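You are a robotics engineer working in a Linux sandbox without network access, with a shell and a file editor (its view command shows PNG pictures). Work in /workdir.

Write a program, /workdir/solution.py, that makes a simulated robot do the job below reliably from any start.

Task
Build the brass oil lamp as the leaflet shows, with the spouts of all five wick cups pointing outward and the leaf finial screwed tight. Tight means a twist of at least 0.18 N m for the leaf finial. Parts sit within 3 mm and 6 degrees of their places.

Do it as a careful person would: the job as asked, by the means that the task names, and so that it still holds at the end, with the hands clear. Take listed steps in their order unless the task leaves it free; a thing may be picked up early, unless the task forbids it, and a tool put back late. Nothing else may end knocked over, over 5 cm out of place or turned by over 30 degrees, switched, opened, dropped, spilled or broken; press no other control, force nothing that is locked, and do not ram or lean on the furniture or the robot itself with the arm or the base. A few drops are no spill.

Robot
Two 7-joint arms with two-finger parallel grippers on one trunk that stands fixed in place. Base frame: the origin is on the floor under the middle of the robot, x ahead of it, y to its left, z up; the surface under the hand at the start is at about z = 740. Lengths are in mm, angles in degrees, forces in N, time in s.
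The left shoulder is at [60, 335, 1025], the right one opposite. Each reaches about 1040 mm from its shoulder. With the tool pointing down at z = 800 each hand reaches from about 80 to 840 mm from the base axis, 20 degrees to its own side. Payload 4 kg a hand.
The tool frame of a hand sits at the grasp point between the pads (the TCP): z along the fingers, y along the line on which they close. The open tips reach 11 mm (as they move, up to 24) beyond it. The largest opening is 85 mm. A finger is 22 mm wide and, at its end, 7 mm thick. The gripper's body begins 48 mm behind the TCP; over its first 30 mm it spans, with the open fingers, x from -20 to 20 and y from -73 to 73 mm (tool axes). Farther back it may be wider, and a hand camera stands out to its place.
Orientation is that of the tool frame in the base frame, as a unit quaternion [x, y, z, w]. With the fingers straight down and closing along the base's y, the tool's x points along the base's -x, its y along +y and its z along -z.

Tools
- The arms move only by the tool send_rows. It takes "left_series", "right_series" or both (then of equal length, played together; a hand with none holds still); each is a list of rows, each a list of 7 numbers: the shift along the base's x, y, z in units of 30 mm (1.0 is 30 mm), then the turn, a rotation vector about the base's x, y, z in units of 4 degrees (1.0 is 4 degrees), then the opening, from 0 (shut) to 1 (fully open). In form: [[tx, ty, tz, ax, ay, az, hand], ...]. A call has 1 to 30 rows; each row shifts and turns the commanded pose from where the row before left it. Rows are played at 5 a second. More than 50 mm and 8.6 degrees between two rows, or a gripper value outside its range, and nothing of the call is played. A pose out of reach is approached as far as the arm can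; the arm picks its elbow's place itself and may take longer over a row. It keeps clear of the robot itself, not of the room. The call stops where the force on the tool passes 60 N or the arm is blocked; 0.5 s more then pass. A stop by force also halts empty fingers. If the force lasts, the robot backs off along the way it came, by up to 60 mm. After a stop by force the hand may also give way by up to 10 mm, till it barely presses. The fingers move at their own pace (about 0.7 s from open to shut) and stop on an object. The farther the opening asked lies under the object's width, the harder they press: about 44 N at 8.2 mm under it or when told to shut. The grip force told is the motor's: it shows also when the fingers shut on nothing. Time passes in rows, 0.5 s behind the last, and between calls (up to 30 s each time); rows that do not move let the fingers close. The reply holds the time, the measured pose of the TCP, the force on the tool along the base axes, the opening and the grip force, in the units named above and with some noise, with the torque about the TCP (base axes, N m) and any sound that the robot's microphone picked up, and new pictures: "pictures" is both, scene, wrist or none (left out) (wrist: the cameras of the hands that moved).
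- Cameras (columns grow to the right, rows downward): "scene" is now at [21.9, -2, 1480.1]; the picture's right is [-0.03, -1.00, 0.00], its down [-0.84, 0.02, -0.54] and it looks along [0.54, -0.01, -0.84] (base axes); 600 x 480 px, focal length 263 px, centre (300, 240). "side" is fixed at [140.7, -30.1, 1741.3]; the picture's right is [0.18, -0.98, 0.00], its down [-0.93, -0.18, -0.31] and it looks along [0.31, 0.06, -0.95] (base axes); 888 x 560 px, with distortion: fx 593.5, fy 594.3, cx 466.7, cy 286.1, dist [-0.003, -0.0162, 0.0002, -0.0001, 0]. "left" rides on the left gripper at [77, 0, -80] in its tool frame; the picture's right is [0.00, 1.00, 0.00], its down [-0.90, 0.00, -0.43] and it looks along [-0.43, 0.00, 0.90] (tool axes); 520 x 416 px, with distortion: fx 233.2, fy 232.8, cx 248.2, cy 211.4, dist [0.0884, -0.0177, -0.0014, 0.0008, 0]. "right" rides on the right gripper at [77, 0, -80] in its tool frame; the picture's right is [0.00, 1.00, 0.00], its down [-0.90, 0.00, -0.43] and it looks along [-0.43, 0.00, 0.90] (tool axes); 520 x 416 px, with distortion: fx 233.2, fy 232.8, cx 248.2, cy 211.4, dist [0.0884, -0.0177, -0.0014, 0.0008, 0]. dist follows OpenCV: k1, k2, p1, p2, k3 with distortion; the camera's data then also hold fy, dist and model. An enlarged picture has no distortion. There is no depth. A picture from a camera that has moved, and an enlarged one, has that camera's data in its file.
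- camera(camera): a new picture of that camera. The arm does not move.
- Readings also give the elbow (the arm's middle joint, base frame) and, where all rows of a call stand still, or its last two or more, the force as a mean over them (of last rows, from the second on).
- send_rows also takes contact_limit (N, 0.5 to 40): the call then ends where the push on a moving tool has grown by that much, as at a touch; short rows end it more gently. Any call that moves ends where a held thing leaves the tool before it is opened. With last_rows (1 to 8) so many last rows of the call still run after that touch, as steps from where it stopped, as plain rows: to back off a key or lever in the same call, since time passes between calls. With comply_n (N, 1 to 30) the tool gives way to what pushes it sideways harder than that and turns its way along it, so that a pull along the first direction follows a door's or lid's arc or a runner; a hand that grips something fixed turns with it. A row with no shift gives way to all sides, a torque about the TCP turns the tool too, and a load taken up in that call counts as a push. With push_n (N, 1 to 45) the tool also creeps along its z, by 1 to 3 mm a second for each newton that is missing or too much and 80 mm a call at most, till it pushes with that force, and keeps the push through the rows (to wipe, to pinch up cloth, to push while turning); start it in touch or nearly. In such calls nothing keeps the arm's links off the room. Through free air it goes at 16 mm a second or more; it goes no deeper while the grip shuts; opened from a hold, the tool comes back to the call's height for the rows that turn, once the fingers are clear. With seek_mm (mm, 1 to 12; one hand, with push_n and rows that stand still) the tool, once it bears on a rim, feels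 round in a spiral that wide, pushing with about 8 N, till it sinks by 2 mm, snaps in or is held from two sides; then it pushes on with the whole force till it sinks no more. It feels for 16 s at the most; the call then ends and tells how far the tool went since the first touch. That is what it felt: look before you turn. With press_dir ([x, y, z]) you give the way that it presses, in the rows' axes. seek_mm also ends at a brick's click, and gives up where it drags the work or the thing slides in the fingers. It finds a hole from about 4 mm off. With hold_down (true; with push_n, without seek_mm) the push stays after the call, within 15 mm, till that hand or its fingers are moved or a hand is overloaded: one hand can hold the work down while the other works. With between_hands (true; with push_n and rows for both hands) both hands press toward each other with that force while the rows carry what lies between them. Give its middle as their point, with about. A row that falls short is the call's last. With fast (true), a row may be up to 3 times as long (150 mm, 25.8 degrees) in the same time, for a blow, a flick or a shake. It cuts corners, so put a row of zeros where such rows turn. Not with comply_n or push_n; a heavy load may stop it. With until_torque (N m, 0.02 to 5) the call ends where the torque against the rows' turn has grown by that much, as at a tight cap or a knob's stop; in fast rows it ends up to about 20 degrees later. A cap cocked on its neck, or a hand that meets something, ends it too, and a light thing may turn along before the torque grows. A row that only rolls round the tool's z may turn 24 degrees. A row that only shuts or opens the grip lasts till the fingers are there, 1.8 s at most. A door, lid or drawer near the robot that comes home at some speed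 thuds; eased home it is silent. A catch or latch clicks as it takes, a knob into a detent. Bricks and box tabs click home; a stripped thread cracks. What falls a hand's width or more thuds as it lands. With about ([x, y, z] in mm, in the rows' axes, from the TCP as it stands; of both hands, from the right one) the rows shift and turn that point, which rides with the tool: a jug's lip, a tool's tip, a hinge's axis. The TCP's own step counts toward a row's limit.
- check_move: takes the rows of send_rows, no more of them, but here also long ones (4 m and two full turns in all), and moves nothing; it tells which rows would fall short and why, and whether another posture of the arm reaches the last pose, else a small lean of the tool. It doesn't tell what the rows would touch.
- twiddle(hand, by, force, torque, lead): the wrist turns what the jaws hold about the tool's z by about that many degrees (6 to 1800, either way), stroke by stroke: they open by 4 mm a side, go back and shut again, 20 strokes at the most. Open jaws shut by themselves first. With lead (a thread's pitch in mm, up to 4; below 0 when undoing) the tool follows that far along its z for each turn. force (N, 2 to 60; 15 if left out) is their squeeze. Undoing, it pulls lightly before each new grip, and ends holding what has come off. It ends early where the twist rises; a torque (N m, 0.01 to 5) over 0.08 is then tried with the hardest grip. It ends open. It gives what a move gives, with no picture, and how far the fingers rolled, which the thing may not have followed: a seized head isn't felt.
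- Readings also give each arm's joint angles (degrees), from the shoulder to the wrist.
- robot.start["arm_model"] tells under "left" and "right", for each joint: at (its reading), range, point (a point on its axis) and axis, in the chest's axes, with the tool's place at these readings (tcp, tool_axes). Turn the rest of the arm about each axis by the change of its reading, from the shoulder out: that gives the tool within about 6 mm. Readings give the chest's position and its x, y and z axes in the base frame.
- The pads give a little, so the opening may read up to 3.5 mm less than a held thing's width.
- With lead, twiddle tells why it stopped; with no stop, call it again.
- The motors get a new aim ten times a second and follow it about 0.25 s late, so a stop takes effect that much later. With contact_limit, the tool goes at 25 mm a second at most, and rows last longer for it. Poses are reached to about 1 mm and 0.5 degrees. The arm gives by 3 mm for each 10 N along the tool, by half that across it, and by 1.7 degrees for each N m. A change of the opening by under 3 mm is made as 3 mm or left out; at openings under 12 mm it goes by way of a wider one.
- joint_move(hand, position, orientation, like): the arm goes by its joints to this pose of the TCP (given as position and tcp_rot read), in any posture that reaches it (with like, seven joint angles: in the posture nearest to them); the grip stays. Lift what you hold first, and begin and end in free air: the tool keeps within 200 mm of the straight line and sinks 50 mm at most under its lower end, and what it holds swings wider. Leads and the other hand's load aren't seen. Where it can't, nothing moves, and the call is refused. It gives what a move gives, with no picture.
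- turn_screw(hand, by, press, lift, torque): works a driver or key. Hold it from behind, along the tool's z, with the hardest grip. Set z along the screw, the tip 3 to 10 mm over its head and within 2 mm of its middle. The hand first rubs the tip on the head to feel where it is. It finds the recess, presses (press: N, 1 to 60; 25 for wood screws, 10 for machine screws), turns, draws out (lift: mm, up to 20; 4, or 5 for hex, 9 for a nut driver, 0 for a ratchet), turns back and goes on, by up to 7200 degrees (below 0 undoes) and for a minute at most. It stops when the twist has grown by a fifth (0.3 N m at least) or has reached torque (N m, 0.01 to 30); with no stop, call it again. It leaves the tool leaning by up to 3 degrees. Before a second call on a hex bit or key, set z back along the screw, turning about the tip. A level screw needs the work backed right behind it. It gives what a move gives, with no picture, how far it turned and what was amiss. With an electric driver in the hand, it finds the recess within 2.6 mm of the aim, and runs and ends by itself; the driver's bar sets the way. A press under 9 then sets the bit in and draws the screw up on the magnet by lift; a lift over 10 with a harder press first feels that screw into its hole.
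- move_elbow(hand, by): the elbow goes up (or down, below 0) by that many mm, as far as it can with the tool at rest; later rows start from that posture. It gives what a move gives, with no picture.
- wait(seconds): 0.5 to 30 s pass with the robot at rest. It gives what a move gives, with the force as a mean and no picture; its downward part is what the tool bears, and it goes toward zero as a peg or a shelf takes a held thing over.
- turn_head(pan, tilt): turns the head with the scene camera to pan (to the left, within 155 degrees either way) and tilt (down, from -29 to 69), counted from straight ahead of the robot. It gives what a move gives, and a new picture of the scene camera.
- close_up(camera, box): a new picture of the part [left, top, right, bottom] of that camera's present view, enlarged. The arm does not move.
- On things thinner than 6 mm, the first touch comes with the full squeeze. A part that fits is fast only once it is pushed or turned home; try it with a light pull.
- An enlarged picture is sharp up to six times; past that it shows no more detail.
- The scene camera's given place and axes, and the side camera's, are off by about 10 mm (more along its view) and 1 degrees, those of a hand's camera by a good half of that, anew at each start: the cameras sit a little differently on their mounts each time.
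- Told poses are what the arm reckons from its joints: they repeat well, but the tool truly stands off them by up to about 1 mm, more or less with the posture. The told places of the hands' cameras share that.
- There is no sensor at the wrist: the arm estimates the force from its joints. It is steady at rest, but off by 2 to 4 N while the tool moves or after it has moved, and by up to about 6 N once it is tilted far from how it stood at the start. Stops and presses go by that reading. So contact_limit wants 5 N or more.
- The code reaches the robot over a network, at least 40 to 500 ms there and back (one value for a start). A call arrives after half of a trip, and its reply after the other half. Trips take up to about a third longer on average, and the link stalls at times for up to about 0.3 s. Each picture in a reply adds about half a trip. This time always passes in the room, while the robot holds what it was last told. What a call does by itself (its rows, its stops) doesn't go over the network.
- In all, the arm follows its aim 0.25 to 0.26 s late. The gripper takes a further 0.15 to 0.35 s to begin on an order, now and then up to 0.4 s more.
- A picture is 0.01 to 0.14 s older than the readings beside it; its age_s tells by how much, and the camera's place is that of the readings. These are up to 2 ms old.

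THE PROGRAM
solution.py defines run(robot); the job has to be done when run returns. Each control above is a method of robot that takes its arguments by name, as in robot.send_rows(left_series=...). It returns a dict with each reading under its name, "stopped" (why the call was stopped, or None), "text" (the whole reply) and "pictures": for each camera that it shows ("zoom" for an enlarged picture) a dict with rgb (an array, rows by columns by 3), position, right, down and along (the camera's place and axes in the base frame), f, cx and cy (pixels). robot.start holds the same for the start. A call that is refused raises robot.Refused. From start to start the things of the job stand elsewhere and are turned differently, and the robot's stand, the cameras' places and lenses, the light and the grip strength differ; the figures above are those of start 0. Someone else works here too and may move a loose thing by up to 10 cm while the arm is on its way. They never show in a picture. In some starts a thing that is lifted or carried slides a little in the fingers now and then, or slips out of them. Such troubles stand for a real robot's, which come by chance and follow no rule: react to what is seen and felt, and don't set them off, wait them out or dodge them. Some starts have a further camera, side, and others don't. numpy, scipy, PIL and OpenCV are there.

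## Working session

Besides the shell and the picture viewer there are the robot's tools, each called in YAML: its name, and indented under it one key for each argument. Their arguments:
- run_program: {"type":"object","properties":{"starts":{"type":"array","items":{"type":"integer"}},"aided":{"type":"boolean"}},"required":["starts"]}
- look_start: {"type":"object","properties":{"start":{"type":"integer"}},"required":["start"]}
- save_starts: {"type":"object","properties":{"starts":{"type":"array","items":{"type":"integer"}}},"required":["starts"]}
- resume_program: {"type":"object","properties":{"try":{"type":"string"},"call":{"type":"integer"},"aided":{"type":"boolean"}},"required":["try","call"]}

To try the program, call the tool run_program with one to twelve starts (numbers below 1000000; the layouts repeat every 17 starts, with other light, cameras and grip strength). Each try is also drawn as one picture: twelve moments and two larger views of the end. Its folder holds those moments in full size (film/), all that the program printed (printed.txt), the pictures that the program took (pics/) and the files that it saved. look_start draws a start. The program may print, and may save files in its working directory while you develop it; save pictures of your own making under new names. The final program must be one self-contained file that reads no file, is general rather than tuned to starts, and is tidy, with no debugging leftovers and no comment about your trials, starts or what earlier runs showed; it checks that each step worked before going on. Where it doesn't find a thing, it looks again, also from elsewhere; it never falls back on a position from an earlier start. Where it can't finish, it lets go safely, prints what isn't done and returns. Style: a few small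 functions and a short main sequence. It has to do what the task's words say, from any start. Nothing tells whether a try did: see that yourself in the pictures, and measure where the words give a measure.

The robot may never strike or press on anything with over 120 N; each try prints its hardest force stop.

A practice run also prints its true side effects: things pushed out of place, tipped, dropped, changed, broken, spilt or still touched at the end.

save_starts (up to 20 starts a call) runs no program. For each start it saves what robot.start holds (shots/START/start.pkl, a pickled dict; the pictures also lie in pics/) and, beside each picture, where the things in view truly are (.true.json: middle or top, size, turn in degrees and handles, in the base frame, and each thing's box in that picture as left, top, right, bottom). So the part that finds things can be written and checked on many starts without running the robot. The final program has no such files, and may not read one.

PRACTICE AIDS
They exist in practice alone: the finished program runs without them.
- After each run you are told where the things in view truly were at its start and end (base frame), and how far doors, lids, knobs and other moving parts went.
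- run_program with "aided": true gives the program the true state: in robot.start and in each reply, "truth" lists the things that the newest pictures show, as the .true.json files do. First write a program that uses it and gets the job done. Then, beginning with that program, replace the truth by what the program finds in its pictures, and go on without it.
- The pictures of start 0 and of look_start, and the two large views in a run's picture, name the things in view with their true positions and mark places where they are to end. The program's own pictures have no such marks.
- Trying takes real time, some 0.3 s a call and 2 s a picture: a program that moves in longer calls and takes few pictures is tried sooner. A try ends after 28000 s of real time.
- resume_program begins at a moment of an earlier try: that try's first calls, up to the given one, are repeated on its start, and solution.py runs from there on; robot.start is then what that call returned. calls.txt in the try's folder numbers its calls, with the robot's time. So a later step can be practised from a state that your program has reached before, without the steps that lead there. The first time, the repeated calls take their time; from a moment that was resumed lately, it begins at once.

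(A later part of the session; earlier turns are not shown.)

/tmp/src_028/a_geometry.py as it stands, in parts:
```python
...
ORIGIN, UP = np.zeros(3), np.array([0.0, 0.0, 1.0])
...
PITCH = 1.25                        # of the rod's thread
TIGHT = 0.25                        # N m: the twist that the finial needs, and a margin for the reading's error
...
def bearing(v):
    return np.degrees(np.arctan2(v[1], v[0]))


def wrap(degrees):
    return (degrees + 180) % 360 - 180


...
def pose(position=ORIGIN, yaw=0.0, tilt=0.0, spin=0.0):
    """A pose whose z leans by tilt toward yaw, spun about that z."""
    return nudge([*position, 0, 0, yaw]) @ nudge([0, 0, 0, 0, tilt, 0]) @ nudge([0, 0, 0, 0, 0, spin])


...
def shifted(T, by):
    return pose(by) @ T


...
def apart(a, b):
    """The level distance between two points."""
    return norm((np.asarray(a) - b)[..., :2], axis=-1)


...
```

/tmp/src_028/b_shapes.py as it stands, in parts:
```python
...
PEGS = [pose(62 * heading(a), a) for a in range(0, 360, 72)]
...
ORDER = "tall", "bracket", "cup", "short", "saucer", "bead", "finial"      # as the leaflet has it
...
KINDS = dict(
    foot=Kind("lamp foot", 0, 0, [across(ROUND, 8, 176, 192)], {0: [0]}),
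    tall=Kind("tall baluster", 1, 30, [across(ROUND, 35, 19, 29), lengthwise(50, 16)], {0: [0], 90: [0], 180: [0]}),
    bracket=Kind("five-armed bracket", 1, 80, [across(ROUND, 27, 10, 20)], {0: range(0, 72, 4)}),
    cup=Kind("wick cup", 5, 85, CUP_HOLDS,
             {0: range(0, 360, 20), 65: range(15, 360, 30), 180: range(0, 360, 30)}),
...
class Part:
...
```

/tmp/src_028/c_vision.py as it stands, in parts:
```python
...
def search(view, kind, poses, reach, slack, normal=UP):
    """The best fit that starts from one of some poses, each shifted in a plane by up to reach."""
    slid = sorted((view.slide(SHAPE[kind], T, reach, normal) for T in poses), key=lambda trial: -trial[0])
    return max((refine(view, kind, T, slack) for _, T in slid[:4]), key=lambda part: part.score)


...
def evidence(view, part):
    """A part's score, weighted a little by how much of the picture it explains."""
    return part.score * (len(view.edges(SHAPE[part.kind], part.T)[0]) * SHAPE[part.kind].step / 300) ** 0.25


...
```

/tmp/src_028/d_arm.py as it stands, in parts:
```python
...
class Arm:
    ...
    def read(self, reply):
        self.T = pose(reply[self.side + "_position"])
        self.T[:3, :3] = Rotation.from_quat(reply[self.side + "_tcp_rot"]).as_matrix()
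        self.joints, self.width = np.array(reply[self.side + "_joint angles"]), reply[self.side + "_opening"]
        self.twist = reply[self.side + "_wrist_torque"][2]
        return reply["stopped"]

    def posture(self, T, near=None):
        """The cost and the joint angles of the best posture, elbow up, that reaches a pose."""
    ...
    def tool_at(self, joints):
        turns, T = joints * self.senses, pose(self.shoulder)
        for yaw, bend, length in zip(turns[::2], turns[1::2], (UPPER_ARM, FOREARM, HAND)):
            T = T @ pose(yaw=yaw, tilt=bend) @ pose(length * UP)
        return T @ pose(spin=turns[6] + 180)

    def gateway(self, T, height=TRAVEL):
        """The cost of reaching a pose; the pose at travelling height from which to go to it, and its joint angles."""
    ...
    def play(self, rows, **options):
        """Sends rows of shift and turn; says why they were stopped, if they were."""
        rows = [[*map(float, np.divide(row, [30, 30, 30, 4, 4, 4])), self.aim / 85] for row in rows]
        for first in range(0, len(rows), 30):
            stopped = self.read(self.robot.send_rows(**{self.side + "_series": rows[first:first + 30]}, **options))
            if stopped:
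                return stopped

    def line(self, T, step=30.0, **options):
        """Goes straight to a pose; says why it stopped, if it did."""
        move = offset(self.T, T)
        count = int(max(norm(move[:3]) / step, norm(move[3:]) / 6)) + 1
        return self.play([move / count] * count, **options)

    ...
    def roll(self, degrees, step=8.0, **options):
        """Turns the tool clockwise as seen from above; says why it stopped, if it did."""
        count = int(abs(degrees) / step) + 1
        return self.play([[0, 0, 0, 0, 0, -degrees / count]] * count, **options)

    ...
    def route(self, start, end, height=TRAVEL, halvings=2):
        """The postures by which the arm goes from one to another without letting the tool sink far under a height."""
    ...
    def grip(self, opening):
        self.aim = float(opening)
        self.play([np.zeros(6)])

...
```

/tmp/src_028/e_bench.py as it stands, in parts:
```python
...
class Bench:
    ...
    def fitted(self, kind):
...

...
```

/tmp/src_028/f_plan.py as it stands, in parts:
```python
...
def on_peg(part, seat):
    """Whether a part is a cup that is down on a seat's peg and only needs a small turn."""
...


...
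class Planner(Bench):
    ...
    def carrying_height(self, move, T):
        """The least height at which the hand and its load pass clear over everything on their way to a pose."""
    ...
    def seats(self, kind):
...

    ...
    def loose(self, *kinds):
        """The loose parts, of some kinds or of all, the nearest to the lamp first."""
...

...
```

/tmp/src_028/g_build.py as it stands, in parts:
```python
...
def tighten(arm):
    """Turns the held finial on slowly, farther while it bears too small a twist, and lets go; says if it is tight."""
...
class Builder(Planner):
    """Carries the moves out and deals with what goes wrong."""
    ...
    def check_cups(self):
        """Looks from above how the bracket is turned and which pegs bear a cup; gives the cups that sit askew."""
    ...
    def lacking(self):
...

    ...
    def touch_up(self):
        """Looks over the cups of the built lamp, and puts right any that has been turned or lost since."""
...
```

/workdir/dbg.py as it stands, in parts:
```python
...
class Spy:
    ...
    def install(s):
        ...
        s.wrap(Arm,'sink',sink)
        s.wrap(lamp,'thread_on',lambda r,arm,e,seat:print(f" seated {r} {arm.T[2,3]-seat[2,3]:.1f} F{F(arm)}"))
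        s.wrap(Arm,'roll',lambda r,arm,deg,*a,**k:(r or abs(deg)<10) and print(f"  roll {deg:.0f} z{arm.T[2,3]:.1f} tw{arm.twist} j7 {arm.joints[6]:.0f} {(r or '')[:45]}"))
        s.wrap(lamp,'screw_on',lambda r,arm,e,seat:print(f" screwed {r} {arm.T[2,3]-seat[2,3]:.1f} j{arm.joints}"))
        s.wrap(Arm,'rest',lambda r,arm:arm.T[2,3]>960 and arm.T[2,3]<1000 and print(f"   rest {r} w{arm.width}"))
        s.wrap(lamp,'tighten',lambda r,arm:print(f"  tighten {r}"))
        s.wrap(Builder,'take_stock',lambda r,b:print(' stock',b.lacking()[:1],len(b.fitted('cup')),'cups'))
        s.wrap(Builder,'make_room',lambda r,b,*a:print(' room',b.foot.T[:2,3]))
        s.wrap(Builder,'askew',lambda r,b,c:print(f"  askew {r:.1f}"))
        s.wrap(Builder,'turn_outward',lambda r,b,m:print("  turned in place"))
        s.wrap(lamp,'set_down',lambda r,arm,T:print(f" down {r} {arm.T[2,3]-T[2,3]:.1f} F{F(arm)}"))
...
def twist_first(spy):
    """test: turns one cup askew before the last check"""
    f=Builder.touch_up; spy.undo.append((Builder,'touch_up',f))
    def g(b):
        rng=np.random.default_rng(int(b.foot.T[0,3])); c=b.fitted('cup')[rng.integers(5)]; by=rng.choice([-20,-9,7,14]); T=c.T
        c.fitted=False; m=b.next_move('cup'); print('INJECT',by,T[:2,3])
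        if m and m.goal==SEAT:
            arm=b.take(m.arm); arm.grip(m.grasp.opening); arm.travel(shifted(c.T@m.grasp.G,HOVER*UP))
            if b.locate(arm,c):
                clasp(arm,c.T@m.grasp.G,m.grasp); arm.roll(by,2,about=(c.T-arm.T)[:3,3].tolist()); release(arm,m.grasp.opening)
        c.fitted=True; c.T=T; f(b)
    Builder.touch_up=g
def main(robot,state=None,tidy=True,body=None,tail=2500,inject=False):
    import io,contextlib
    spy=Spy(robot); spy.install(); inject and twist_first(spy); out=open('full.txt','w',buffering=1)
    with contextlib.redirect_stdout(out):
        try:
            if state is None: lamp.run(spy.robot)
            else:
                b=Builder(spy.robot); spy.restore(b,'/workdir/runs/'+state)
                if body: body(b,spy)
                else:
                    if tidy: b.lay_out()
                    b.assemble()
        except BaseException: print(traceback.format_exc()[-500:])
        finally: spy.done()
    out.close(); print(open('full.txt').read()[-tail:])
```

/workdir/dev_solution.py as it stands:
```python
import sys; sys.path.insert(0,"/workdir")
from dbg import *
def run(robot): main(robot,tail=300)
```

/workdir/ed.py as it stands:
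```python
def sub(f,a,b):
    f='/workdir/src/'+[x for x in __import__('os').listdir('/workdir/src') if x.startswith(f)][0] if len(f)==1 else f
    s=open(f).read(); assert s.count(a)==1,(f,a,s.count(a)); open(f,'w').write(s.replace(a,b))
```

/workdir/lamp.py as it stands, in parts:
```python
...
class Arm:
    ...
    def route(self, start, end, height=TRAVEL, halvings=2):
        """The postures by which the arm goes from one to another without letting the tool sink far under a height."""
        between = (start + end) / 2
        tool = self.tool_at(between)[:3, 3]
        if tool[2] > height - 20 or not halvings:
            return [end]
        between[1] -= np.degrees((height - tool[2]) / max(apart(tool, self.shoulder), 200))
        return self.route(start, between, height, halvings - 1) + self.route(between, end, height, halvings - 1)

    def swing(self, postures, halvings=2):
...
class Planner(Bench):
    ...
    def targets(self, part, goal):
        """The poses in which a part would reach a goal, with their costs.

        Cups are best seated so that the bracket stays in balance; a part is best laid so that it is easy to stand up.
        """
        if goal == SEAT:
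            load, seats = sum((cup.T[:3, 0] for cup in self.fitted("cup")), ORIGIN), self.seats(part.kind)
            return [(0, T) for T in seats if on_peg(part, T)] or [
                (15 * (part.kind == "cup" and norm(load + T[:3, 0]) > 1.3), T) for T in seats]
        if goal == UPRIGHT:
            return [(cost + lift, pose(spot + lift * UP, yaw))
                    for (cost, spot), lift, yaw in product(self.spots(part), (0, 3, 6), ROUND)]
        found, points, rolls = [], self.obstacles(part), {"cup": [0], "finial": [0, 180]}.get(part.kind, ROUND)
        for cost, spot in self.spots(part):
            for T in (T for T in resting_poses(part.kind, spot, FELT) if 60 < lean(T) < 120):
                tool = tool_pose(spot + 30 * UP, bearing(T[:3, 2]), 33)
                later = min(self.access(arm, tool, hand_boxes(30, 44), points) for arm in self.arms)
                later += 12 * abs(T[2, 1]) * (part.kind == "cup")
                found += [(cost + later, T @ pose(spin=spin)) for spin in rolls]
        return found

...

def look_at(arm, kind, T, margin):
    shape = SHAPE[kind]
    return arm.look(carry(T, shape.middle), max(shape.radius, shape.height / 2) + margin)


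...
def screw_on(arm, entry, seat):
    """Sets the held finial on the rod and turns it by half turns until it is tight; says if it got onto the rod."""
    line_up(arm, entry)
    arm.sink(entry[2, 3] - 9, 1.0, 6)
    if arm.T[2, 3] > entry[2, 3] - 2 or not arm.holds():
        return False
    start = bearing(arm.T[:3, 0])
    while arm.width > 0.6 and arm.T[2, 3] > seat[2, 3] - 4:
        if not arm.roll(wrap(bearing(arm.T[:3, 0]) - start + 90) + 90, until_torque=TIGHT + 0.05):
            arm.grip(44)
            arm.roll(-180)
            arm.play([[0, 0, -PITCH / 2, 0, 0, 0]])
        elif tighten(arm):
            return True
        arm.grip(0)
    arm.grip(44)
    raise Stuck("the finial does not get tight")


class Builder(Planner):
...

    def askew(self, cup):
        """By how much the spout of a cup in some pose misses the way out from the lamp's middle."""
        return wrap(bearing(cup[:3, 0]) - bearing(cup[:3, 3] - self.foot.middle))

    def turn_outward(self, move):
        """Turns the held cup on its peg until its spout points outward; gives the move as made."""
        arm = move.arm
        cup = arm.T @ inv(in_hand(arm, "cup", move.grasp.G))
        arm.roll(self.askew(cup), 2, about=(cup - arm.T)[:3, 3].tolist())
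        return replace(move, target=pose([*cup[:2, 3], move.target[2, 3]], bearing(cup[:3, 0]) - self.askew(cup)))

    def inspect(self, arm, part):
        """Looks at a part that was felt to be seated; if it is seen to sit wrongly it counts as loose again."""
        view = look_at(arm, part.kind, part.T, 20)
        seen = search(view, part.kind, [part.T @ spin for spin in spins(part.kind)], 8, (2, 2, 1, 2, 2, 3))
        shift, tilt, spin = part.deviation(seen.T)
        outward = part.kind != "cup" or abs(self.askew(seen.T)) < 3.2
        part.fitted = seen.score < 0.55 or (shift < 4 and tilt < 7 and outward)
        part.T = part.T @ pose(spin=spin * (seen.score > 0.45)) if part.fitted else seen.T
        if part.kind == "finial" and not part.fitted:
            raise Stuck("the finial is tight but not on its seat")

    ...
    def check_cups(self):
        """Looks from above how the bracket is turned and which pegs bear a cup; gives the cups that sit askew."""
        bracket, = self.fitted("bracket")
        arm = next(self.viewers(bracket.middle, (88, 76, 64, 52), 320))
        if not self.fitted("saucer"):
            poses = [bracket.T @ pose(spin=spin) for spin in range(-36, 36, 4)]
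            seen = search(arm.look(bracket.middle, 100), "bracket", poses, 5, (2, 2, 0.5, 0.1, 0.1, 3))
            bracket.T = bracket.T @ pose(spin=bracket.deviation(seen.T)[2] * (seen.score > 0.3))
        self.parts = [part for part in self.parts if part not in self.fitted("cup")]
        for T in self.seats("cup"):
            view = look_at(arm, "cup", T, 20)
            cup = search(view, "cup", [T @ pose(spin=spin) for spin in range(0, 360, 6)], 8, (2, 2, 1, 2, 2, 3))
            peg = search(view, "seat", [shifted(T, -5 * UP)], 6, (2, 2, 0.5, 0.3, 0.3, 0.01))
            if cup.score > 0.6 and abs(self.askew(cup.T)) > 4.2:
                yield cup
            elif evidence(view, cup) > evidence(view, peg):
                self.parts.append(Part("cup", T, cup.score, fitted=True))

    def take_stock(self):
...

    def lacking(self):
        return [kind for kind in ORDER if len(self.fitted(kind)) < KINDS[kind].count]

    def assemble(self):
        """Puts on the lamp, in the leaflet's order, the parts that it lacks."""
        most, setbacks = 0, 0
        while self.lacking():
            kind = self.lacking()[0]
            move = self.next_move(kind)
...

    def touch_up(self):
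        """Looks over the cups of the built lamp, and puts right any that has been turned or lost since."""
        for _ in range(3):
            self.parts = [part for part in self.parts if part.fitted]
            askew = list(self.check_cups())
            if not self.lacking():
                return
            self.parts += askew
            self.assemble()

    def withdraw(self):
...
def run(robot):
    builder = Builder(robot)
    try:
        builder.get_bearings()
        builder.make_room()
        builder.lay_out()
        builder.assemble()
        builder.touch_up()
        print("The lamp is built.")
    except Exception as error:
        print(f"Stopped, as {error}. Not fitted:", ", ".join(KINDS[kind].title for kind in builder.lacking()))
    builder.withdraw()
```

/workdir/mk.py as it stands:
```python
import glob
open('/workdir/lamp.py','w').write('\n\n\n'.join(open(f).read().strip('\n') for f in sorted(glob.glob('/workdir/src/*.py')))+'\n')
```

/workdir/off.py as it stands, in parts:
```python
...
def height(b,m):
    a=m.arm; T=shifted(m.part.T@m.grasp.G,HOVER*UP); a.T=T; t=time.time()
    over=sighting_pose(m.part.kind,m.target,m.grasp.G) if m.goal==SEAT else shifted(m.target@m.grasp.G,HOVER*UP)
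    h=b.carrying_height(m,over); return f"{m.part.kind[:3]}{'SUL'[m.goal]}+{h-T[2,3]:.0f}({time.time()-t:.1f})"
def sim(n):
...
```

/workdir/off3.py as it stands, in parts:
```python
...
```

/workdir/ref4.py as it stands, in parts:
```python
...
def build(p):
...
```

```bash
cd /workdir; cat > /tmp/e.py <<'E'
from ed import sub
sub('f','''return [(0, T) for T in seats if on_peg(part, T)] or [''','''return [(-20, T) for T in seats if on_peg(part, T)] or [''')
sub('g','''    start = bearing(arm.T[:3, 0])
    while arm.width > 0.6 and arm.T[2, 3] > seat[2, 3] - 4:
        if not arm.roll(wrap(bearing(arm.T[:3, 0]) - start + 90) + 90, until_torque=TIGHT + 0.05):
            arm.grip(44)
            arm.roll(-180)
            arm.play([[0, 0, -PITCH / 2, 0, 0, 0]])
        elif tighten(arm):
            return True
        arm.grip(0)
''','''    start = arm.T
    for drop in np.minimum(PITCH / 2 * np.arange(1, 36), (start - seat)[2, 3]):
        if not arm.roll(wrap(bearing(arm.T[:3, 0]) - bearing(start[:3, 0]) + 90) + 90, until_torque=TIGHT + 0.05):
            arm.grip(44)
            arm.roll(-180)
            arm.line(shifted(start, -drop * UP))
        elif tighten(arm):
            return True
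        arm.grip(0)
        if arm.width < 0.6:
            break
''')
sub('g','''        self.parts = [part for part in self.parts if part not in self.fitted("cup")]
        for T in self.seats("cup"):
            view = look_at(arm, "cup", T, 20)
            cup = search(view, "cup", [T @ pose(spin=spin) for spin in range(0, 360, 6)], 8, (2, 2, 1, 2, 2, 3))
            peg = search(view, "seat", [shifted(T, -5 * UP)], 6, (2, 2, 0.5, 0.3, 0.3, 0.01))
            if cup.score > 0.6 and abs(self.askew(cup.T)) > 4.2:
                yield cup
            elif evidence(view, cup) > evidence(view, peg):
                self.parts.append(Part("cup", T, cup.score, fitted=True))
''','''        self.parts, cups = [part for part in self.parts if part not in self.fitted("cup")], []
        for T in self.seats("cup"):
            view = look_at(arm, "cup", T, 20)
            cup = search(view, "cup", [T @ pose(spin=spin) for spin in range(0, 360, 6)], 8, (2, 2, 1, 2, 2, 3))
            peg = search(view, "seat", [shifted(T, -5 * UP)], 6, (2, 2, 0.5, 0.3, 0.3, 0.01))
            cups += [(cup, T)] * int(evidence(view, cup) > evidence(view, peg))
        middle = np.mean([cup.middle for cup, _ in cups], 0) if len(cups) == len(PEGS) else self.foot.middle
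        for cup, T in cups:
            if cup.score > 0.47 and abs(askew(cup.T, middle)) > 4.2:
                yield cup
            else:
                self.parts.append(Part("cup", T, cup.score, fitted=True))
''')
sub('g','''    def askew(self, cup):
        """By how much the spout of a cup in some pose misses the way out from the lamp's middle."""
        return wrap(bearing(cup[:3, 0]) - bearing(cup[:3, 3] - self.foot.middle))

''','')
sub('g','''def look_at(arm''','''def askew(cup, middle):
    """By how much the spout of a cup in some pose misses the way out from the lamp's middle."""
    return wrap(bearing(cup[:3, 0]) - bearing(cup[:3, 3] - middle))


def look_at(arm''')
sub('g','''        arm.roll(self.askew(cup), 2, about=(cup - arm.T)[:3, 3].tolist())
        return replace(move, target=pose([*cup[:2, 3], move.target[2, 3]], bearing(cup[:3, 0]) - self.askew(cup)))
''','''        by = askew(cup, self.foot.middle)
        arm.roll(by, 2, about=(cup - arm.T)[:3, 3].tolist())
        return replace(move, target=pose([*cup[:2, 3], move.target[2, 3]], bearing(cup[:3, 0]) - by))
''')
sub('g','abs(self.askew(seen.T)) < 3.2','abs(askew(seen.T, self.foot.middle)) < 3.2')
sub('g','''    def lacking(self):
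        return [kind for kind in ORDER if len(self.fitted(kind)) < KINDS[kind].count]

    def assemble(self):
        """Puts on the lamp, in the leaflet's order, the parts that it lacks."""
        most, setbacks = 0, 0
        while self.lacking():
''','''    def lacking(self, kinds=ORDER):
        return [kind for kind in kinds if len(self.fitted(kind)) < KINDS[kind].count]

    def assemble(self, kinds):
        """Puts on the lamp, in the leaflet's order, the parts of some kinds that it lacks."""
        most, setbacks = 0, 0
        while self.lacking(kinds):
''')
sub('g','''    def touch_up(self):
        """Looks over the cups of the built lamp, and puts right any that has been turned or lost since."""
        for _ in range(3):
            self.parts = [part for part in self.parts if part.fitted]
            askew = list(self.check_cups())
            if not self.lacking():
                return
            self.parts += askew
            self.assemble()
''','''    def build(self, kinds):
        """Fits some kinds of parts, then looks over the cups and puts right any that has been turned or lost."""
        self.assemble(kinds)
        for _ in range(3):
            turned = list(self.check_cups())
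            if not self.lacking(kinds):
                return
            self.parts = [part for part in self.parts if part not in self.loose("cup")] + turned
            self.assemble(kinds)
''')
sub('g','''        builder.assemble()
        builder.touch_up()
''','''        builder.build(ORDER[:3])
        builder.build(ORDER)
''')
sub('d','''        """The postures by which the arm goes from one to another without letting the tool sink far under a height."""
        between = (start + end) / 2
        tool = self.tool_at(between)[:3, 3]
        if tool[2] > height - 20 or not halvings:
            return [end]
        between[1] -= np.degrees((height - tool[2]) / max(apart(tool, self.shoulder), 200))
        return self.route(start, between, height, halvings - 1) + self.route(between, end, height, halvings - 1)
''','''        """The postures that lead from one to another and keep the tool up at a height, and a load on a straight way."""
        between = (start + end) / 2
        tool = self.tool_at(between)
        astray = ((self.tool_at(start) + self.tool_at(end)) / 2 - tool)[:3, 3]
        straight = self.posture(shifted(tool, astray), between)[1] if self.aim == 0 and norm(astray) > 30 else None
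        if not halvings or (straight is None and tool[2, 3] > height - 20):
            return [end]
        between[1] -= np.degrees((height - tool[2, 3]) / max(apart(tool[:3, 3], self.shoulder), 200))
        between = between if straight is None else straight
        return self.route(start, between, height, halvings - 1) + self.route(between, end, height, halvings - 1)
''')
E
python3 /tmp/e.py && python3 mk.py && python3 off3.py | cut -c1-200
```

```text
L0 cup0:lS(12,12)c-11w42* cup0:lS(12,12)c-11w42* cup0:lS(12,12)c-11w42* cup0:lS(12,12)c-11w42* cup0:rS(12,12)c-11w42*
L1 cup0:lS(12,12)c-11w42* cup0:rS(12,12)c-11w42* cup0:lS(12,12)c-11w42* cup0:rS(12,12)c-11w42* cup0:lS(12,12)c-11w42*
L2 cup0:lS(12,12)c-9w42* cup0:lS(12,12)c-11w42* cup0:lS(12,12)c-11w42* cup0:lS(12,12)c-11w42* cup0:rS(12,12)c-11w42*
L3 cup0:lS(12,12)c-9w42* cup0:lS(12,12)c-11w42* cup0:lS(12,12)c-11w42* cup0:lU(12,12)c53w42 cup0:rS(12,12)c-11w42*
L4 cup0:lS(12,12)c-11w42* cup0:lS(12,12)c60w42* cup0:rS(12,12)c-11w42* cup0:lS(12,12)c-11w42* cup0:lS(12,12)c-11w42*
L5 cup0:lS(12,12)c56w42* cup0:lS(12,12)c-11w42* cup0:lS(12,12)c-11w42* cup0:lS(12,12)c-11w42* cup0:rS(12,12)c-11w42*
L6 cup0:lS(12,12)c-11w42* cup0:lS(12,12)c-6w42* cup0:lS(12,12)c-11w42* cup0:lS(12,12)c-11w42* cup0:lS(12,12)c-11w42*
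L7 cup0:lS(12,12)c-11w42* cup0:rS(12,12)c-11w42* cup0:lS(12,12)c-11w42* cup0:lS(12,12)c24w42* cup0:lS(12,12)c-11w42*
L8 cup0:lU(12,12)c45w42 cup0:lS(12,12)c-11w42* cup0:lS(12,12)c-11w42* cup0:lS(12,12)c-11w42* cup0:rS(12,12)c-11w42*
L9 cup0:lS(12,12)c-11w42* cup0:lS(12,12)c-11w42* cup0:lS(12,12)c-7w42* cup0:lS(12,12)c-2w42* cup0:lS(12,12)c-11w42*
L10 cup0:lS(12,12)c-11w42* cup0:lS(12,12)c-11w42* cup0:lS(12,12)c-11w42* cup0:lS(-0,-0)c-5w42* cup0:lS(12,12)c-11w42*
L11 cup0:lS(12,12)c-11w42* cup0:lS(12,12)c-4w42* cup0:lS(12,12)c-11w42* cup0:lS(12,12)c-6w42* cup0:lS(12,12)c-11w42*
L12 cup0:rS(12,12)c-11w42* cup0:rS(12,12)c-11w42* cup0:lS(12,12)c-11w42* cup0:lS(12,12)c-11w42* cup0:lS(12,12)c-11w42*
L13 cup0:lS(12,12)c-11w42* cup0:lS(12,12)c-11w42* cup0:rS(12,12)c28w42* cup0:lS(12,12)c-11w42* cup0:rS(12,12)c-11w42*
L14 cup0:lS(12,12)c-11w42* cup0:lS(12,12)c-11w42* cup0:lS(12,12)c-8w42* cup0:rS(12,12)c-11w42* cup0:rS(24,24)c0w42*
L15 cup0:rS(12,12)c-11w42* cup0:lS(12,12)c-11w42* cup0:lS(12,12)c-11w42* cup0:rS(12,12)c33w42* cup0:rS(12,12)c-11w42*
L16 cup0:lS(12,12)c-11w42* cup0:lS(12,12)c-4w42* cup0:lS(12,12)c-11w42* cup0:lS(12,12)c-10w42* cup0:lS(12,12)c-11w42*
```

```bash
cd /workdir; cat > /tmp/e.py <<'E'
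from ed import sub
sub('/workdir/off.py','''h=b.carrying_height(m,over); return f"{m.part.kind[:3]}{'SUL'[m.goal]}+{h-T[2,3]:.0f}({time.time()-t:.1f})"''','''out=[]
    for aim in (40,0):
        a.aim=aim; h=b.carrying_height(m,over); s,e=a.gateway(T,h)[2],a.gateway(over,h)[2]; st=[s]+a.route(s,e,h)
        P=np.array([a.tool_at(j)[:3,3] for x,y in zip(st,st[1:]) for j in np.linspace(x,y,16)]); dev=apart(P[:,None],np.linspace(P[0],P[-1],50)).min(1).max()
        out.append([h-T[2,3],dev,len(st)-1,sum(abs(x-y).max() for x,y in zip(st,st[1:])),max(0,250-P[:,0].min())])
    a.aim=40; return f"{m.part.kind[:3]}{'SUL'[m.goal]}"+str(np.int32(out).T.tolist()).replace(' ','')''')
sub('/workdir/dbg.py','''        s.wrap(Builder,'askew',lambda r,b,c:print(f"  askew {r:.1f}"))''','''        s.wrap(lamp,'askew',lambda r,c,m:print(f"  askew {r:.1f}"))''')
sub('/workdir/dbg.py','''    f=Builder.touch_up; spy.undo.append((Builder,'touch_up',f))
    def g(b):
''','''    f=Builder.build; spy.undo.append((Builder,'build',f))
    def g(b,kinds):
        b.assemble(kinds)
        if (int(b.foot.T[1,3])%2==0)!=(len(kinds)==3): return f(b,kinds)
''')
sub('/workdir/dbg.py','''c.fitted=True; c.T=T; f(b)
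    Builder.touch_up=g''','''c.fitted=True; c.T=T; f(b,kinds)
    Builder.build=g''')
sub('/workdir/dbg.py','''                    b.assemble()''','''                    b.build(ORDER[:3]); b.build(ORDER)''')
E
python3 /tmp/e.py; H=1 timeout 570 python3 off.py > /tmp/h.out; python3 - <<'E'
import re,numpy as np
t=open('/tmp/h.out').read()
R=[(k,np.array(eval(v))) for k,v in re.findall(r'(\w+[SUL])(\[\[.*?\]\])',t)]
for g in 'SUL':
    A=np.array([v for k,v in R if k[-1]==g]); print(g,len(A),'\nmean',A.mean(0).round(1).tolist(),'\nmax',A.max(0).tolist())
print([(k,v.tolist()) for k,v in R if v[1,1]>45 or v[3,1]>v[3,0]+40])
print(re.findall('NONE \w+|LOOP|NOFOOT',t))
E
```

```text
S 187 
mean [[64.7, 64.3], [24.8, 13.7], [1.1, 1.4], [99.4, 99.6], [0.0, 0.0]] 
max [[190, 190], [105, 29], [3, 4], [304, 304], [0, 0]]
U 58 
mean [[50.4, 54.2], [27.3, 10.5], [1.5, 1.8], [134.5, 137.8], [0.6, 0.5]] 
max [[175, 195], [131, 28], [4, 4], [255, 252], [21, 21]]
L 17 
mean [[29.4, 30.9], [21.1, 11.5], [1.1, 1.4], [107.1, 107.1], [0.6, 0.6]] 
max [[175, 175], [59, 28], [2, 2], [252, 252], [11, 11]]
[('finU', [[175, 150], [46, 27], [4, 4], [93, 160], [0, 0]]), ('finU', [[50, 125], [21, 14], [3, 3], [95, 161], [0, 0]])]
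[]<stdin>:7: SyntaxWarning: invalid escape sequence '\w'
```

```bash
cd /workdir; python3 mk.py; awk 'length>120' lamp.py | wc -l; python3 -c "import lamp"; sed 's/tail=300/tail=200,inject=True/' dev_solution.py > solution.py; cat solution.py
```

```text
0
import sys; sys.path.insert(0,"/workdir")
from dbg import *
def run(robot): main(robot,tail=200,inject=True)
```

run_program:
  starts: [71,83,87,88,89,90,91,92]
  aided: true

```text
start 71: the program ran to its end; ended at 1349 s after 655 calls; force stops 0; side effects: none; picture: runs/029_start71/film.png
truly, at the start (base frame, mm): oil lamp foot middle [596.0, 99.0, 847.0], turned 151.0 degrees; tall baluster middle [385.0, 153.0, 775.0], turned -153.0 degrees; five-armed bracket middle [535.0, 454.0, 760.0], turned -28.0 degrees; short baluster middle [519.0, 249.0, 770.0], turned -69.0 degrees; copper drip saucer middle [553.0, -49.0, 763.0], turned 179.0 degrees; fluted bead middle [643.0, 220.0, 758.0], turned 132.0 degrees; spouted wick cup middle [514.0, -228.0, 765.0], turned -1.0 degrees; spouted wick cup middle [655.0, -120.0, 765.0], turned 86.0 degrees; spouted wick cup middle [630.0, -212.0, 765.0], turned 29.0 degrees; spouted wick cup middle [364.0, 44.0, 765.0], turned -45.0 degrees; spouted wick cup middle [355.0, 430.0, 765.0], turned 163.0 degrees; leaf finial middle [354.0, -165.0, 751.0], turned 175.0 degrees; red felt board middle [508.0, 124.0, 745.0], turned -89.0 degrees
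truly, at the end (base frame, mm): oil lamp foot middle [597.0, 99.0, 847.0], turned 148.0 degrees; tall baluster middle [597.0, 99.0, 805.0], turned -156.0 degrees; five-armed bracket middle [591.0, 100.0, 840.0], turned -100.0 degrees; short baluster middle [597.0, 99.0, 870.0], turned -73.0 degrees; copper drip saucer middle [596.0, 99.0, 903.0], turned 110.0 degrees; fluted bead middle [597.0, 99.0, 924.0], turned 124.0 degrees; spouted wick cup middle [531.0, 111.0, 850.0], turned -100.0 degrees; spouted wick cup middle [565.0, 40.0, 850.0], turned -28.0 degrees; spouted wick cup middle [643.0, 50.0, 850.0], turned 44.0 degrees; spouted wick cup middle [588.0, 165.0, 850.0], turned -172.0 degrees; spouted wick cup middle [657.0, 129.0, 850.0], turned 117.0 degrees; leaf finial middle [597.0, 99.0, 960.0], turned 87.0 degrees
8 tw-0.02 j7 79 
  turned in place
  askew 0.2
 insp[183] True 0.63 d[-0.2 -0.2 -0. ] l0.7 yaw0.1
  askew 0.3
  askew 0.1
  askew 0.9
  askew 0.4
  askew 1.0
The lamp is built.
end t 1349.2 real 2319

start 83: the program ran to its end; ended at 1558 s after 691 calls; force stops 0; side effects: none; picture: runs/029_start83/film.png
truly, at the start (base frame, mm): oil lamp foot middle [507.0, -3.0, 847.0], turned -142.0 degrees; tall baluster middle [440.0, 142.0, 775.0], turned -144.0 degrees; five-armed bracket middle [489.0, 340.0, 760.0], turned 21.0 degrees; short baluster middle [215.0, 48.0, 753.0], turned 69.0 degrees; copper drip saucer middle [527.0, -169.0, 763.0], turned 12.0 degrees; fluted bead middle [534.0, 176.0, 758.0], turned 64.0 degrees; spouted wick cup middle [245.0, -237.0, 755.0], turned -37.0 degrees; spouted wick cup middle [420.0, -151.0, 765.0], turned 174.0 degrees; spouted wick cup middle [229.0, -160.0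, 753.0], turned -91.0 degrees; spouted wick cup middle [416.0, -370.0, 765.0], turned 7.0 degrees; spouted wick cup middle [307.0, 337.0, 765.0], turned 14.0 degrees; leaf finial middle [524.0, -331.0, 759.0], turned 116.0 degrees; red felt board middle [411.0, 1.0, 745.0], turned -90.0 degrees; leaflet middle [766.0, 89.0, 873.0], turned -88.0 degrees
truly, at the end (base frame, mm): oil lamp foot middle [507.0, -3.0, 847.0], turned -142.0 degrees; tall baluster middle [507.0, -3.0, 805.0], turned -145.0 degrees; five-armed bracket middle [501.0, -2.0, 840.0], turned -106.0 degrees; short baluster middle [508.0, -3.0, 870.0], turned -158.0 degrees; copper drip saucer middle [508.0, -3.0, 903.0], turned -93.0 degrees; fluted bead middle [507.0, -4.0, 924.0], turned 155.0 degrees; spouted wick cup middle [549.0, -56.0, 850.0], turned 37.0 degrees; spouted wick cup middle [470.0, -59.0, 850.0], turned -33.0 degrees; spouted wick cup middle [570.0, 19.0, 850.0], turned 110.0 degrees; spouted wick cup middle [443.0, 14.0, 850.0], turned -105.0 degrees; spouted wick cup middle [504.0, 64.0, 850.0], turned -177.0 degrees; leaf finial middle [507.0, -3.0, 960.0], turned -8.0 degrees
ue -0.0 j[ 54.4  38.4  36.1  68.9 -22.2  79.  -28.2]
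 insp[202] True 0.66 d[0.  0.4 0.2] l0.8 
  askew 0.7
  askew -1.3
  askew -0.5
  askew -0.2
  askew 0.2
The lamp is built.
end t 1557.7 real 2507

start 87: the program ran to its end; ended at 1286 s after 601 calls; force stops 0; side effects: none; picture: runs/029_start87/film.png
truly, at the start (base frame, mm): oil lamp foot middle [364.0, -9.0, 847.0], turned -86.0 degrees; tall baluster middle [453.0, 306.0, 775.0], turned -152.0 degrees; five-armed bracket middle [643.0, 327.0, 760.0], turned -109.0 degrees; short baluster middle [494.0, 484.0, 753.0], turned 7.0 degrees; copper drip saucer middle [526.0, 69.0, 763.0], turned -38.0 degrees; fluted bead middle [428.0, 489.0, 748.0], turned -17.0 degrees; spouted wick cup middle [631.0, 127.0, 765.0], turned -120.0 degrees; spouted wick cup middle [672.0, -37.0, 755.0], turned 131.0 degrees; spouted wick cup middle [462.0, -176.0, 765.0], turned -151.0 degrees; spouted wick cup middle [605.0, -315.0, 755.0], turned -178.0 degrees; spouted wick cup middle [377.0, 379.0, 765.0], turned -175.0 degrees; leaf finial middle [452.0, -318.0, 753.0], turned -177.0 degrees; red felt board middle [505.0, 75.0, 745.0], turned -90.0 degrees
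truly, at the end (base frame, mm): oil lamp foot middle [414.0, -28.0, 847.0], turned -89.0 degrees; tall baluster middle [413.0, -28.0, 805.0], turned -51.0 degrees; five-armed bracket middle [415.0, -23.0, 840.0], turned 171.0 degrees; short baluster middle [414.0, -29.0, 870.0], turned -102.0 degrees; copper drip saucer middle [413.0, -28.0, 903.0], turned -43.0 degrees; fluted bead middle [414.0, -29.0, 924.0], turned 58.0 degrees; spouted wick cup middle [367.0, -75.0, 850.0], turned -47.0 degrees; spouted wick cup middle [444.0, -89.0, 850.0], turned 26.0 degrees; spouted wick cup middle [425.0, 37.0, 850.0], turned 169.0 degrees; spouted wick cup middle [480.0, -18.0, 850.0], turned 99.0 degrees; spouted wick cup middle [354.0, 3.0, 850.0], turned -118.0 degrees; leaf finial middle [414.0, -28.0, 960.0], turned -20.0 degrees
.7 j[ 42.   24.1   2.6  87.8  -1.4  67.9 119.3]
 insp[139] True 0.66 d[-0.7 -0.   0. ] l1.1 
  askew -1.2
  askew -0.1
  askew -2.2
  askew -0.1
  askew -1.3
The lamp is built.
end t 1285.7 real 2178

start 88: the program ran to its end; ended at 1809 s after 923 calls; force stops 0; side effects: none; picture: runs/029_start88/film.png
truly, at the start (base frame, mm): oil lamp foot middle [596.0, 99.0, 847.0], turned 151.0 degrees; tall baluster middle [385.0, 153.0, 775.0], turned -153.0 degrees; five-armed bracket middle [535.0, 454.0, 760.0], turned -28.0 degrees; short baluster middle [519.0, 249.0, 770.0], turned -69.0 degrees; copper drip saucer middle [554.0, -49.0, 763.0], turned 179.0 degrees; fluted bead middle [643.0, 221.0, 758.0], turned 132.0 degrees; spouted wick cup middle [514.0, -227.0, 765.0], turned -1.0 degrees; spouted wick cup middle [655.0, -120.0, 765.0], turned 86.0 degrees; spouted wick cup middle [630.0, -211.0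, 765.0], turned 29.0 degrees; spouted wick cup middle [364.0, 44.0, 765.0], turned -45.0 degrees; spouted wick cup middle [355.0, 430.0, 765.0], turned 163.0 degrees; leaf finial middle [354.0, -165.0, 751.0], turned 175.0 degrees; red felt board middle [508.0, 124.0, 745.0], turned -89.0 degrees; leaflet middle [874.0, 63.0, 873.0], turned -83.0 degrees
truly, at the end (base frame, mm): oil lamp foot middle [597.0, 98.0, 847.0], turned 150.0 degrees; tall baluster middle [598.0, 97.0, 805.0], turned 84.0 degrees; five-armed bracket middle [593.0, 94.0, 840.0], turned -52.0 degrees; short baluster middle [598.0, 98.0, 870.0], turned -68.0 degrees; copper drip saucer middle [597.0, 97.0, 903.0], turned 126.0 degrees; fluted bead middle [598.0, 97.0, 924.0], turned 131.0 degrees; spouted wick cup middle [542.0, 136.0, 850.0], turned -127.0 degrees; spouted wick cup middle [544.0, 57.0, 850.0], turned -52.0 degrees; spouted wick cup middle [620.0, 35.0, 850.0], turned 21.0 degrees; spouted wick cup middle [616.0, 162.0, 850.0], turned 165.0 degrees; spouted wick cup middle [664.0, 100.0, 850.0], turned 93.0 degrees; leaf finial middle [597.0, 98.0, 960.0], turned 92.0 degrees
0 tw0.14 j7 81 
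  turned in place
  askew 0.4
 insp[332] True 0.74 d[-1.  -0.3  0.2] l0.5 yaw0.1
  askew 0.6
  askew 0.8
  askew -2.7
  askew 0.6
  askew 1.8
The lamp is built.
end t 1808.7 real 2984

start 89: the program ran to its end; ended at 1783 s after 751 calls; force stops 0; side effects: none; picture: runs/029_start89/film.png
truly, at the start (base frame, mm): oil lamp foot middle [574.0, 72.0, 847.0], turned -96.0 degrees; tall baluster middle [534.0, 507.0, 756.0], turned 170.0 degrees; five-armed bracket middle [658.0, 357.0, 760.0], turned 11.0 degrees; short baluster middle [663.0, -13.0, 770.0], turned -50.0 degrees; copper drip saucer middle [640.0, -109.0, 763.0], turned 12.0 degrees; fluted bead middle [499.0, 262.0, 758.0], turned 159.0 degrees; spouted wick cup middle [587.0, 232.0, 765.0], turned 18.0 degrees; spouted wick cup middle [465.0, -35.0, 765.0], turned 129.0 degrees; spouted wick cup middle [461.0, -275.0, 765.0], turned -162.0 degrees; spouted wick cup middle [699.0, -262.0, 754.0], turned 47.0 degrees; spouted wick cup middle [443.0, 305.0, 765.0], turned 92.0 degrees; leaf finial middle [533.0, -318.0, 750.0], turned 94.0 degrees; red felt board middle [554.0, 74.0, 745.0], turned -96.0 degrees; leaflet middle [903.0, 170.0, 873.0], turned -83.0 degrees
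truly, at the end (base frame, mm): oil lamp foot middle [575.0, 72.0, 847.0], turned -96.0 degrees; tall baluster middle [574.0, 71.0, 805.0], turned 99.0 degrees; five-armed bracket middle [579.0, 68.0, 840.0], turned 53.0 degrees; short baluster middle [575.0, 72.0, 870.0], turned -143.0 degrees; copper drip saucer middle [575.0, 72.0, 903.0], turned 7.0 degrees; fluted bead middle [575.0, 72.0, 924.0], turned -36.0 degrees; spouted wick cup middle [553.0, 8.0, 850.0], turned -19.0 degrees; spouted wick cup middle [555.0, 135.0, 850.0], turned -160.0 degrees; spouted wick cup middle [629.0, 31.0, 850.0], turned 51.0 degrees; spouted wick cup middle [630.0, 110.0, 850.0], turned 126.0 degrees; spouted wick cup middle [507.0, 72.0, 850.0], turned -89.0 degrees; leaf finial middle [575.0, 72.0, 960.0], turned 96.0 degrees
tw0.03 j7 138 
  turned in place
  askew 0.7
 insp[217] True 0.80 d[-1.2  0.8  0.2] l0.4 yaw-0.1
  askew 2.3
  askew 1.3
  askew 0.4
  askew -1.4
  askew 0.2
The lamp is built.
end t 1783.1 real 2910

start 90: the program ran to its end; ended at 1168 s after 535 calls; force stops 0; side effects: none; picture: runs/029_start90/film.png
truly, at the start (base frame, mm): oil lamp foot middle [569.0, 112.0, 847.0], turned 5.0 degrees; tall baluster middle [516.0, 485.0, 775.0], turned 149.0 degrees; five-armed bracket middle [605.0, 347.0, 760.0], turned -52.0 degrees; short baluster middle [367.0, 244.0, 770.0], turned -89.0 degrees; copper drip saucer middle [342.0, -23.0, 760.0], turned -134.0 degrees; fluted bead middle [585.0, 472.0, 758.0], turned 174.0 degrees; spouted wick cup middle [601.0, -123.0, 765.0], turned -160.0 degrees; spouted wick cup middle [610.0, -251.0, 765.0], turned -101.0 degrees; spouted wick cup middle [443.0, -65.0, 765.0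], turned 87.0 degrees; spouted wick cup middle [329.0, 113.0, 755.0], turned -63.0 degrees; spouted wick cup middle [416.0, 498.0, 765.0], turned 157.0 degrees; leaf finial middle [424.0, -182.0, 758.0], turned -161.0 degrees; red felt board middle [510.0, 123.0, 745.0], turned -92.0 degrees
truly, at the end (base frame, mm): oil lamp foot middle [569.0, 112.0, 847.0], turned 5.0 degrees; tall baluster middle [570.0, 112.0, 805.0], turned -37.0 degrees; five-armed bracket middle [572.0, 107.0, 840.0], turned 21.0 degrees; short baluster middle [569.0, 112.0, 870.0], turned -82.0 degrees; copper drip saucer middle [570.0, 112.0, 903.0], turned 151.0 degrees; fluted bead middle [570.0, 112.0, 924.0], turned 173.0 degrees; spouted wick cup middle [636.0, 116.0, 850.0], turned 93.0 degrees; spouted wick cup middle [594.0, 50.0, 850.0], turned 21.0 degrees; spouted wick cup middle [518.0, 70.0, 850.0], turned -51.0 degrees; spouted wick cup middle [586.0, 177.0, 850.0], turned 165.0 degrees; spouted wick cup middle [513.0, 148.0, 850.0], turned -122.0 degrees; leaf finial middle [569.0, 112.0, 960.0], turned 93.0 degrees
askew -13.4
  turned in place
  askew -0.1
 insp[102] True 0.78 d[ 0.2 -0.1  0.9] l0.8 yaw-0.1
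  askew -0.7
  askew 0.3
  askew 0.0
  askew -1.0
  askew -0.7
The lamp is built.
end t 1167.7 real 2197

start 91: the program ran to its end; ended at 1391 s after 604 calls; force stops 0; side effects: none; picture: runs/029_start91/film.png
truly, at the start (base frame, mm): oil lamp foot middle [352.0, 131.0, 847.0], turned 120.0 degrees; tall baluster middle [698.0, 293.0, 756.0], turned 92.0 degrees; five-armed bracket middle [589.0, 414.0, 760.0], turned 99.0 degrees; short baluster middle [494.0, 6.0, 770.0], turned -117.0 degrees; copper drip saucer middle [638.0, -105.0, 763.0], turned 79.0 degrees; fluted bead middle [462.0, 280.0, 758.0], turned -115.0 degrees; spouted wick cup middle [496.0, -159.0, 765.0], turned 148.0 degrees; spouted wick cup middle [628.0, 43.0, 765.0], turned 125.0 degrees; spouted wick cup middle [368.0, -172.0, 765.0], turned 93.0 degrees; spouted wick cup middle [369.0, -47.0, 765.0], turned -103.0 degrees; spouted wick cup middle [352.0, 439.0, 765.0], turned -18.0 degrees; leaf finial middle [586.0, -227.0, 753.0], turned -175.0 degrees; red felt board middle [497.0, 148.0, 745.0], turned -90.0 degrees; leaflet middle [821.0, 209.0, 873.0], turned -96.0 degrees
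truly, at the end (base frame, mm): oil lamp foot middle [403.0, 133.0, 847.0], turned 121.0 degrees; tall baluster middle [403.0, 133.0, 805.0], turned -113.0 degrees; five-armed bracket middle [407.0, 128.0, 840.0], turned 38.0 degrees; short baluster middle [403.0, 133.0, 870.0], turned -115.0 degrees; copper drip saucer middle [403.0, 133.0, 903.0], turned 78.0 degrees; fluted bead middle [403.0, 133.0, 924.0], turned -114.0 degrees; spouted wick cup middle [466.0, 155.0, 850.0], turned 109.0 degrees; spouted wick cup middle [401.0, 199.0, 850.0], turned -177.0 degrees; spouted wick cup middle [365.0, 77.0, 850.0], turned -35.0 degrees; spouted wick cup middle [444.0, 80.0, 850.0], turned 39.0 degrees; spouted wick cup middle [339.0, 151.0, 850.0], turned -107.0 degrees; leaf finial middle [403.0, 133.0, 960.0], turned 97.0 degrees
  30.8   15.3    1.6  100.8   -0.6   63.5 -125.1]
 insp[127] True 0.65 d[ 0.2 -0.3 -0.6] l0.8 
  askew 1.1
  askew -1.2
  askew 0.7
  askew -0.3
  askew -0.4
The lamp is built.
end t 1390.6 real 2373

start 92: the program ran to its end; ended at 1407 s after 644 calls; force stops 0; side effects: none; picture: runs/029_start92/film.png
truly, at the start (base frame, mm): oil lamp foot middle [528.0, 106.0, 847.0], turned -118.0 degrees; tall baluster middle [695.0, -18.0, 756.0], turned -108.0 degrees; five-armed bracket middle [604.0, 423.0, 760.0], turned 180.0 degrees; short baluster middle [368.0, 100.0, 770.0], turned 88.0 degrees; copper drip saucer middle [639.0, -116.0, 762.0], turned 40.0 degrees; fluted bead middle [371.0, 456.0, 752.0], turned -166.0 degrees; spouted wick cup middle [656.0, 229.0, 765.0], turned -131.0 degrees; spouted wick cup middle [415.0, -118.0, 765.0], turned -28.0 degrees; spouted wick cup middle [386.0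, -234.0, 765.0], turned 27.0 degrees; spouted wick cup middle [508.0, -199.0, 765.0], turned 61.0 degrees; spouted wick cup middle [372.0, 269.0, 765.0], turned 26.0 degrees; leaf finial middle [346.0, -153.0, 758.0], turned 174.0 degrees; red felt board middle [504.0, 125.0, 745.0], turned -95.0 degrees
truly, at the end (base frame, mm): oil lamp foot middle [530.0, 105.0, 847.0], turned -118.0 degrees; tall baluster middle [530.0, 105.0, 805.0], turned 81.0 degrees; five-armed bracket middle [530.0, 99.0, 840.0], turned 9.0 degrees; short baluster middle [530.0, 104.0, 870.0], turned 98.0 degrees; copper drip saucer middle [530.0, 106.0, 903.0], turned 150.0 degrees; fluted bead middle [530.0, 105.0, 924.0], turned -68.0 degrees; spouted wick cup middle [470.0, 75.0, 850.0], turned -64.0 degrees; spouted wick cup middle [559.0, 165.0, 850.0], turned 154.0 degrees; spouted wick cup middle [482.0, 153.0, 850.0], turned -132.0 degrees; spouted wick cup middle [540.0, 39.0, 850.0], turned 8.0 degrees; spouted wick cup middle [596.0, 95.0, 850.0], turned 81.0 degrees; leaf finial middle [530.0, 105.0, 960.0], turned 100.0 degrees
0.16 j7 43 
  turned in place
  askew -0.5
 insp[182] True 0.74 d[ 0.5 -0.1  1. ] l0.4 yaw-0.1
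  askew -0.8
  askew -0.7
  askew -0.8
  askew 0.5
  askew 3.0
The lamp is built.
end t 1407.1 real 2333
```

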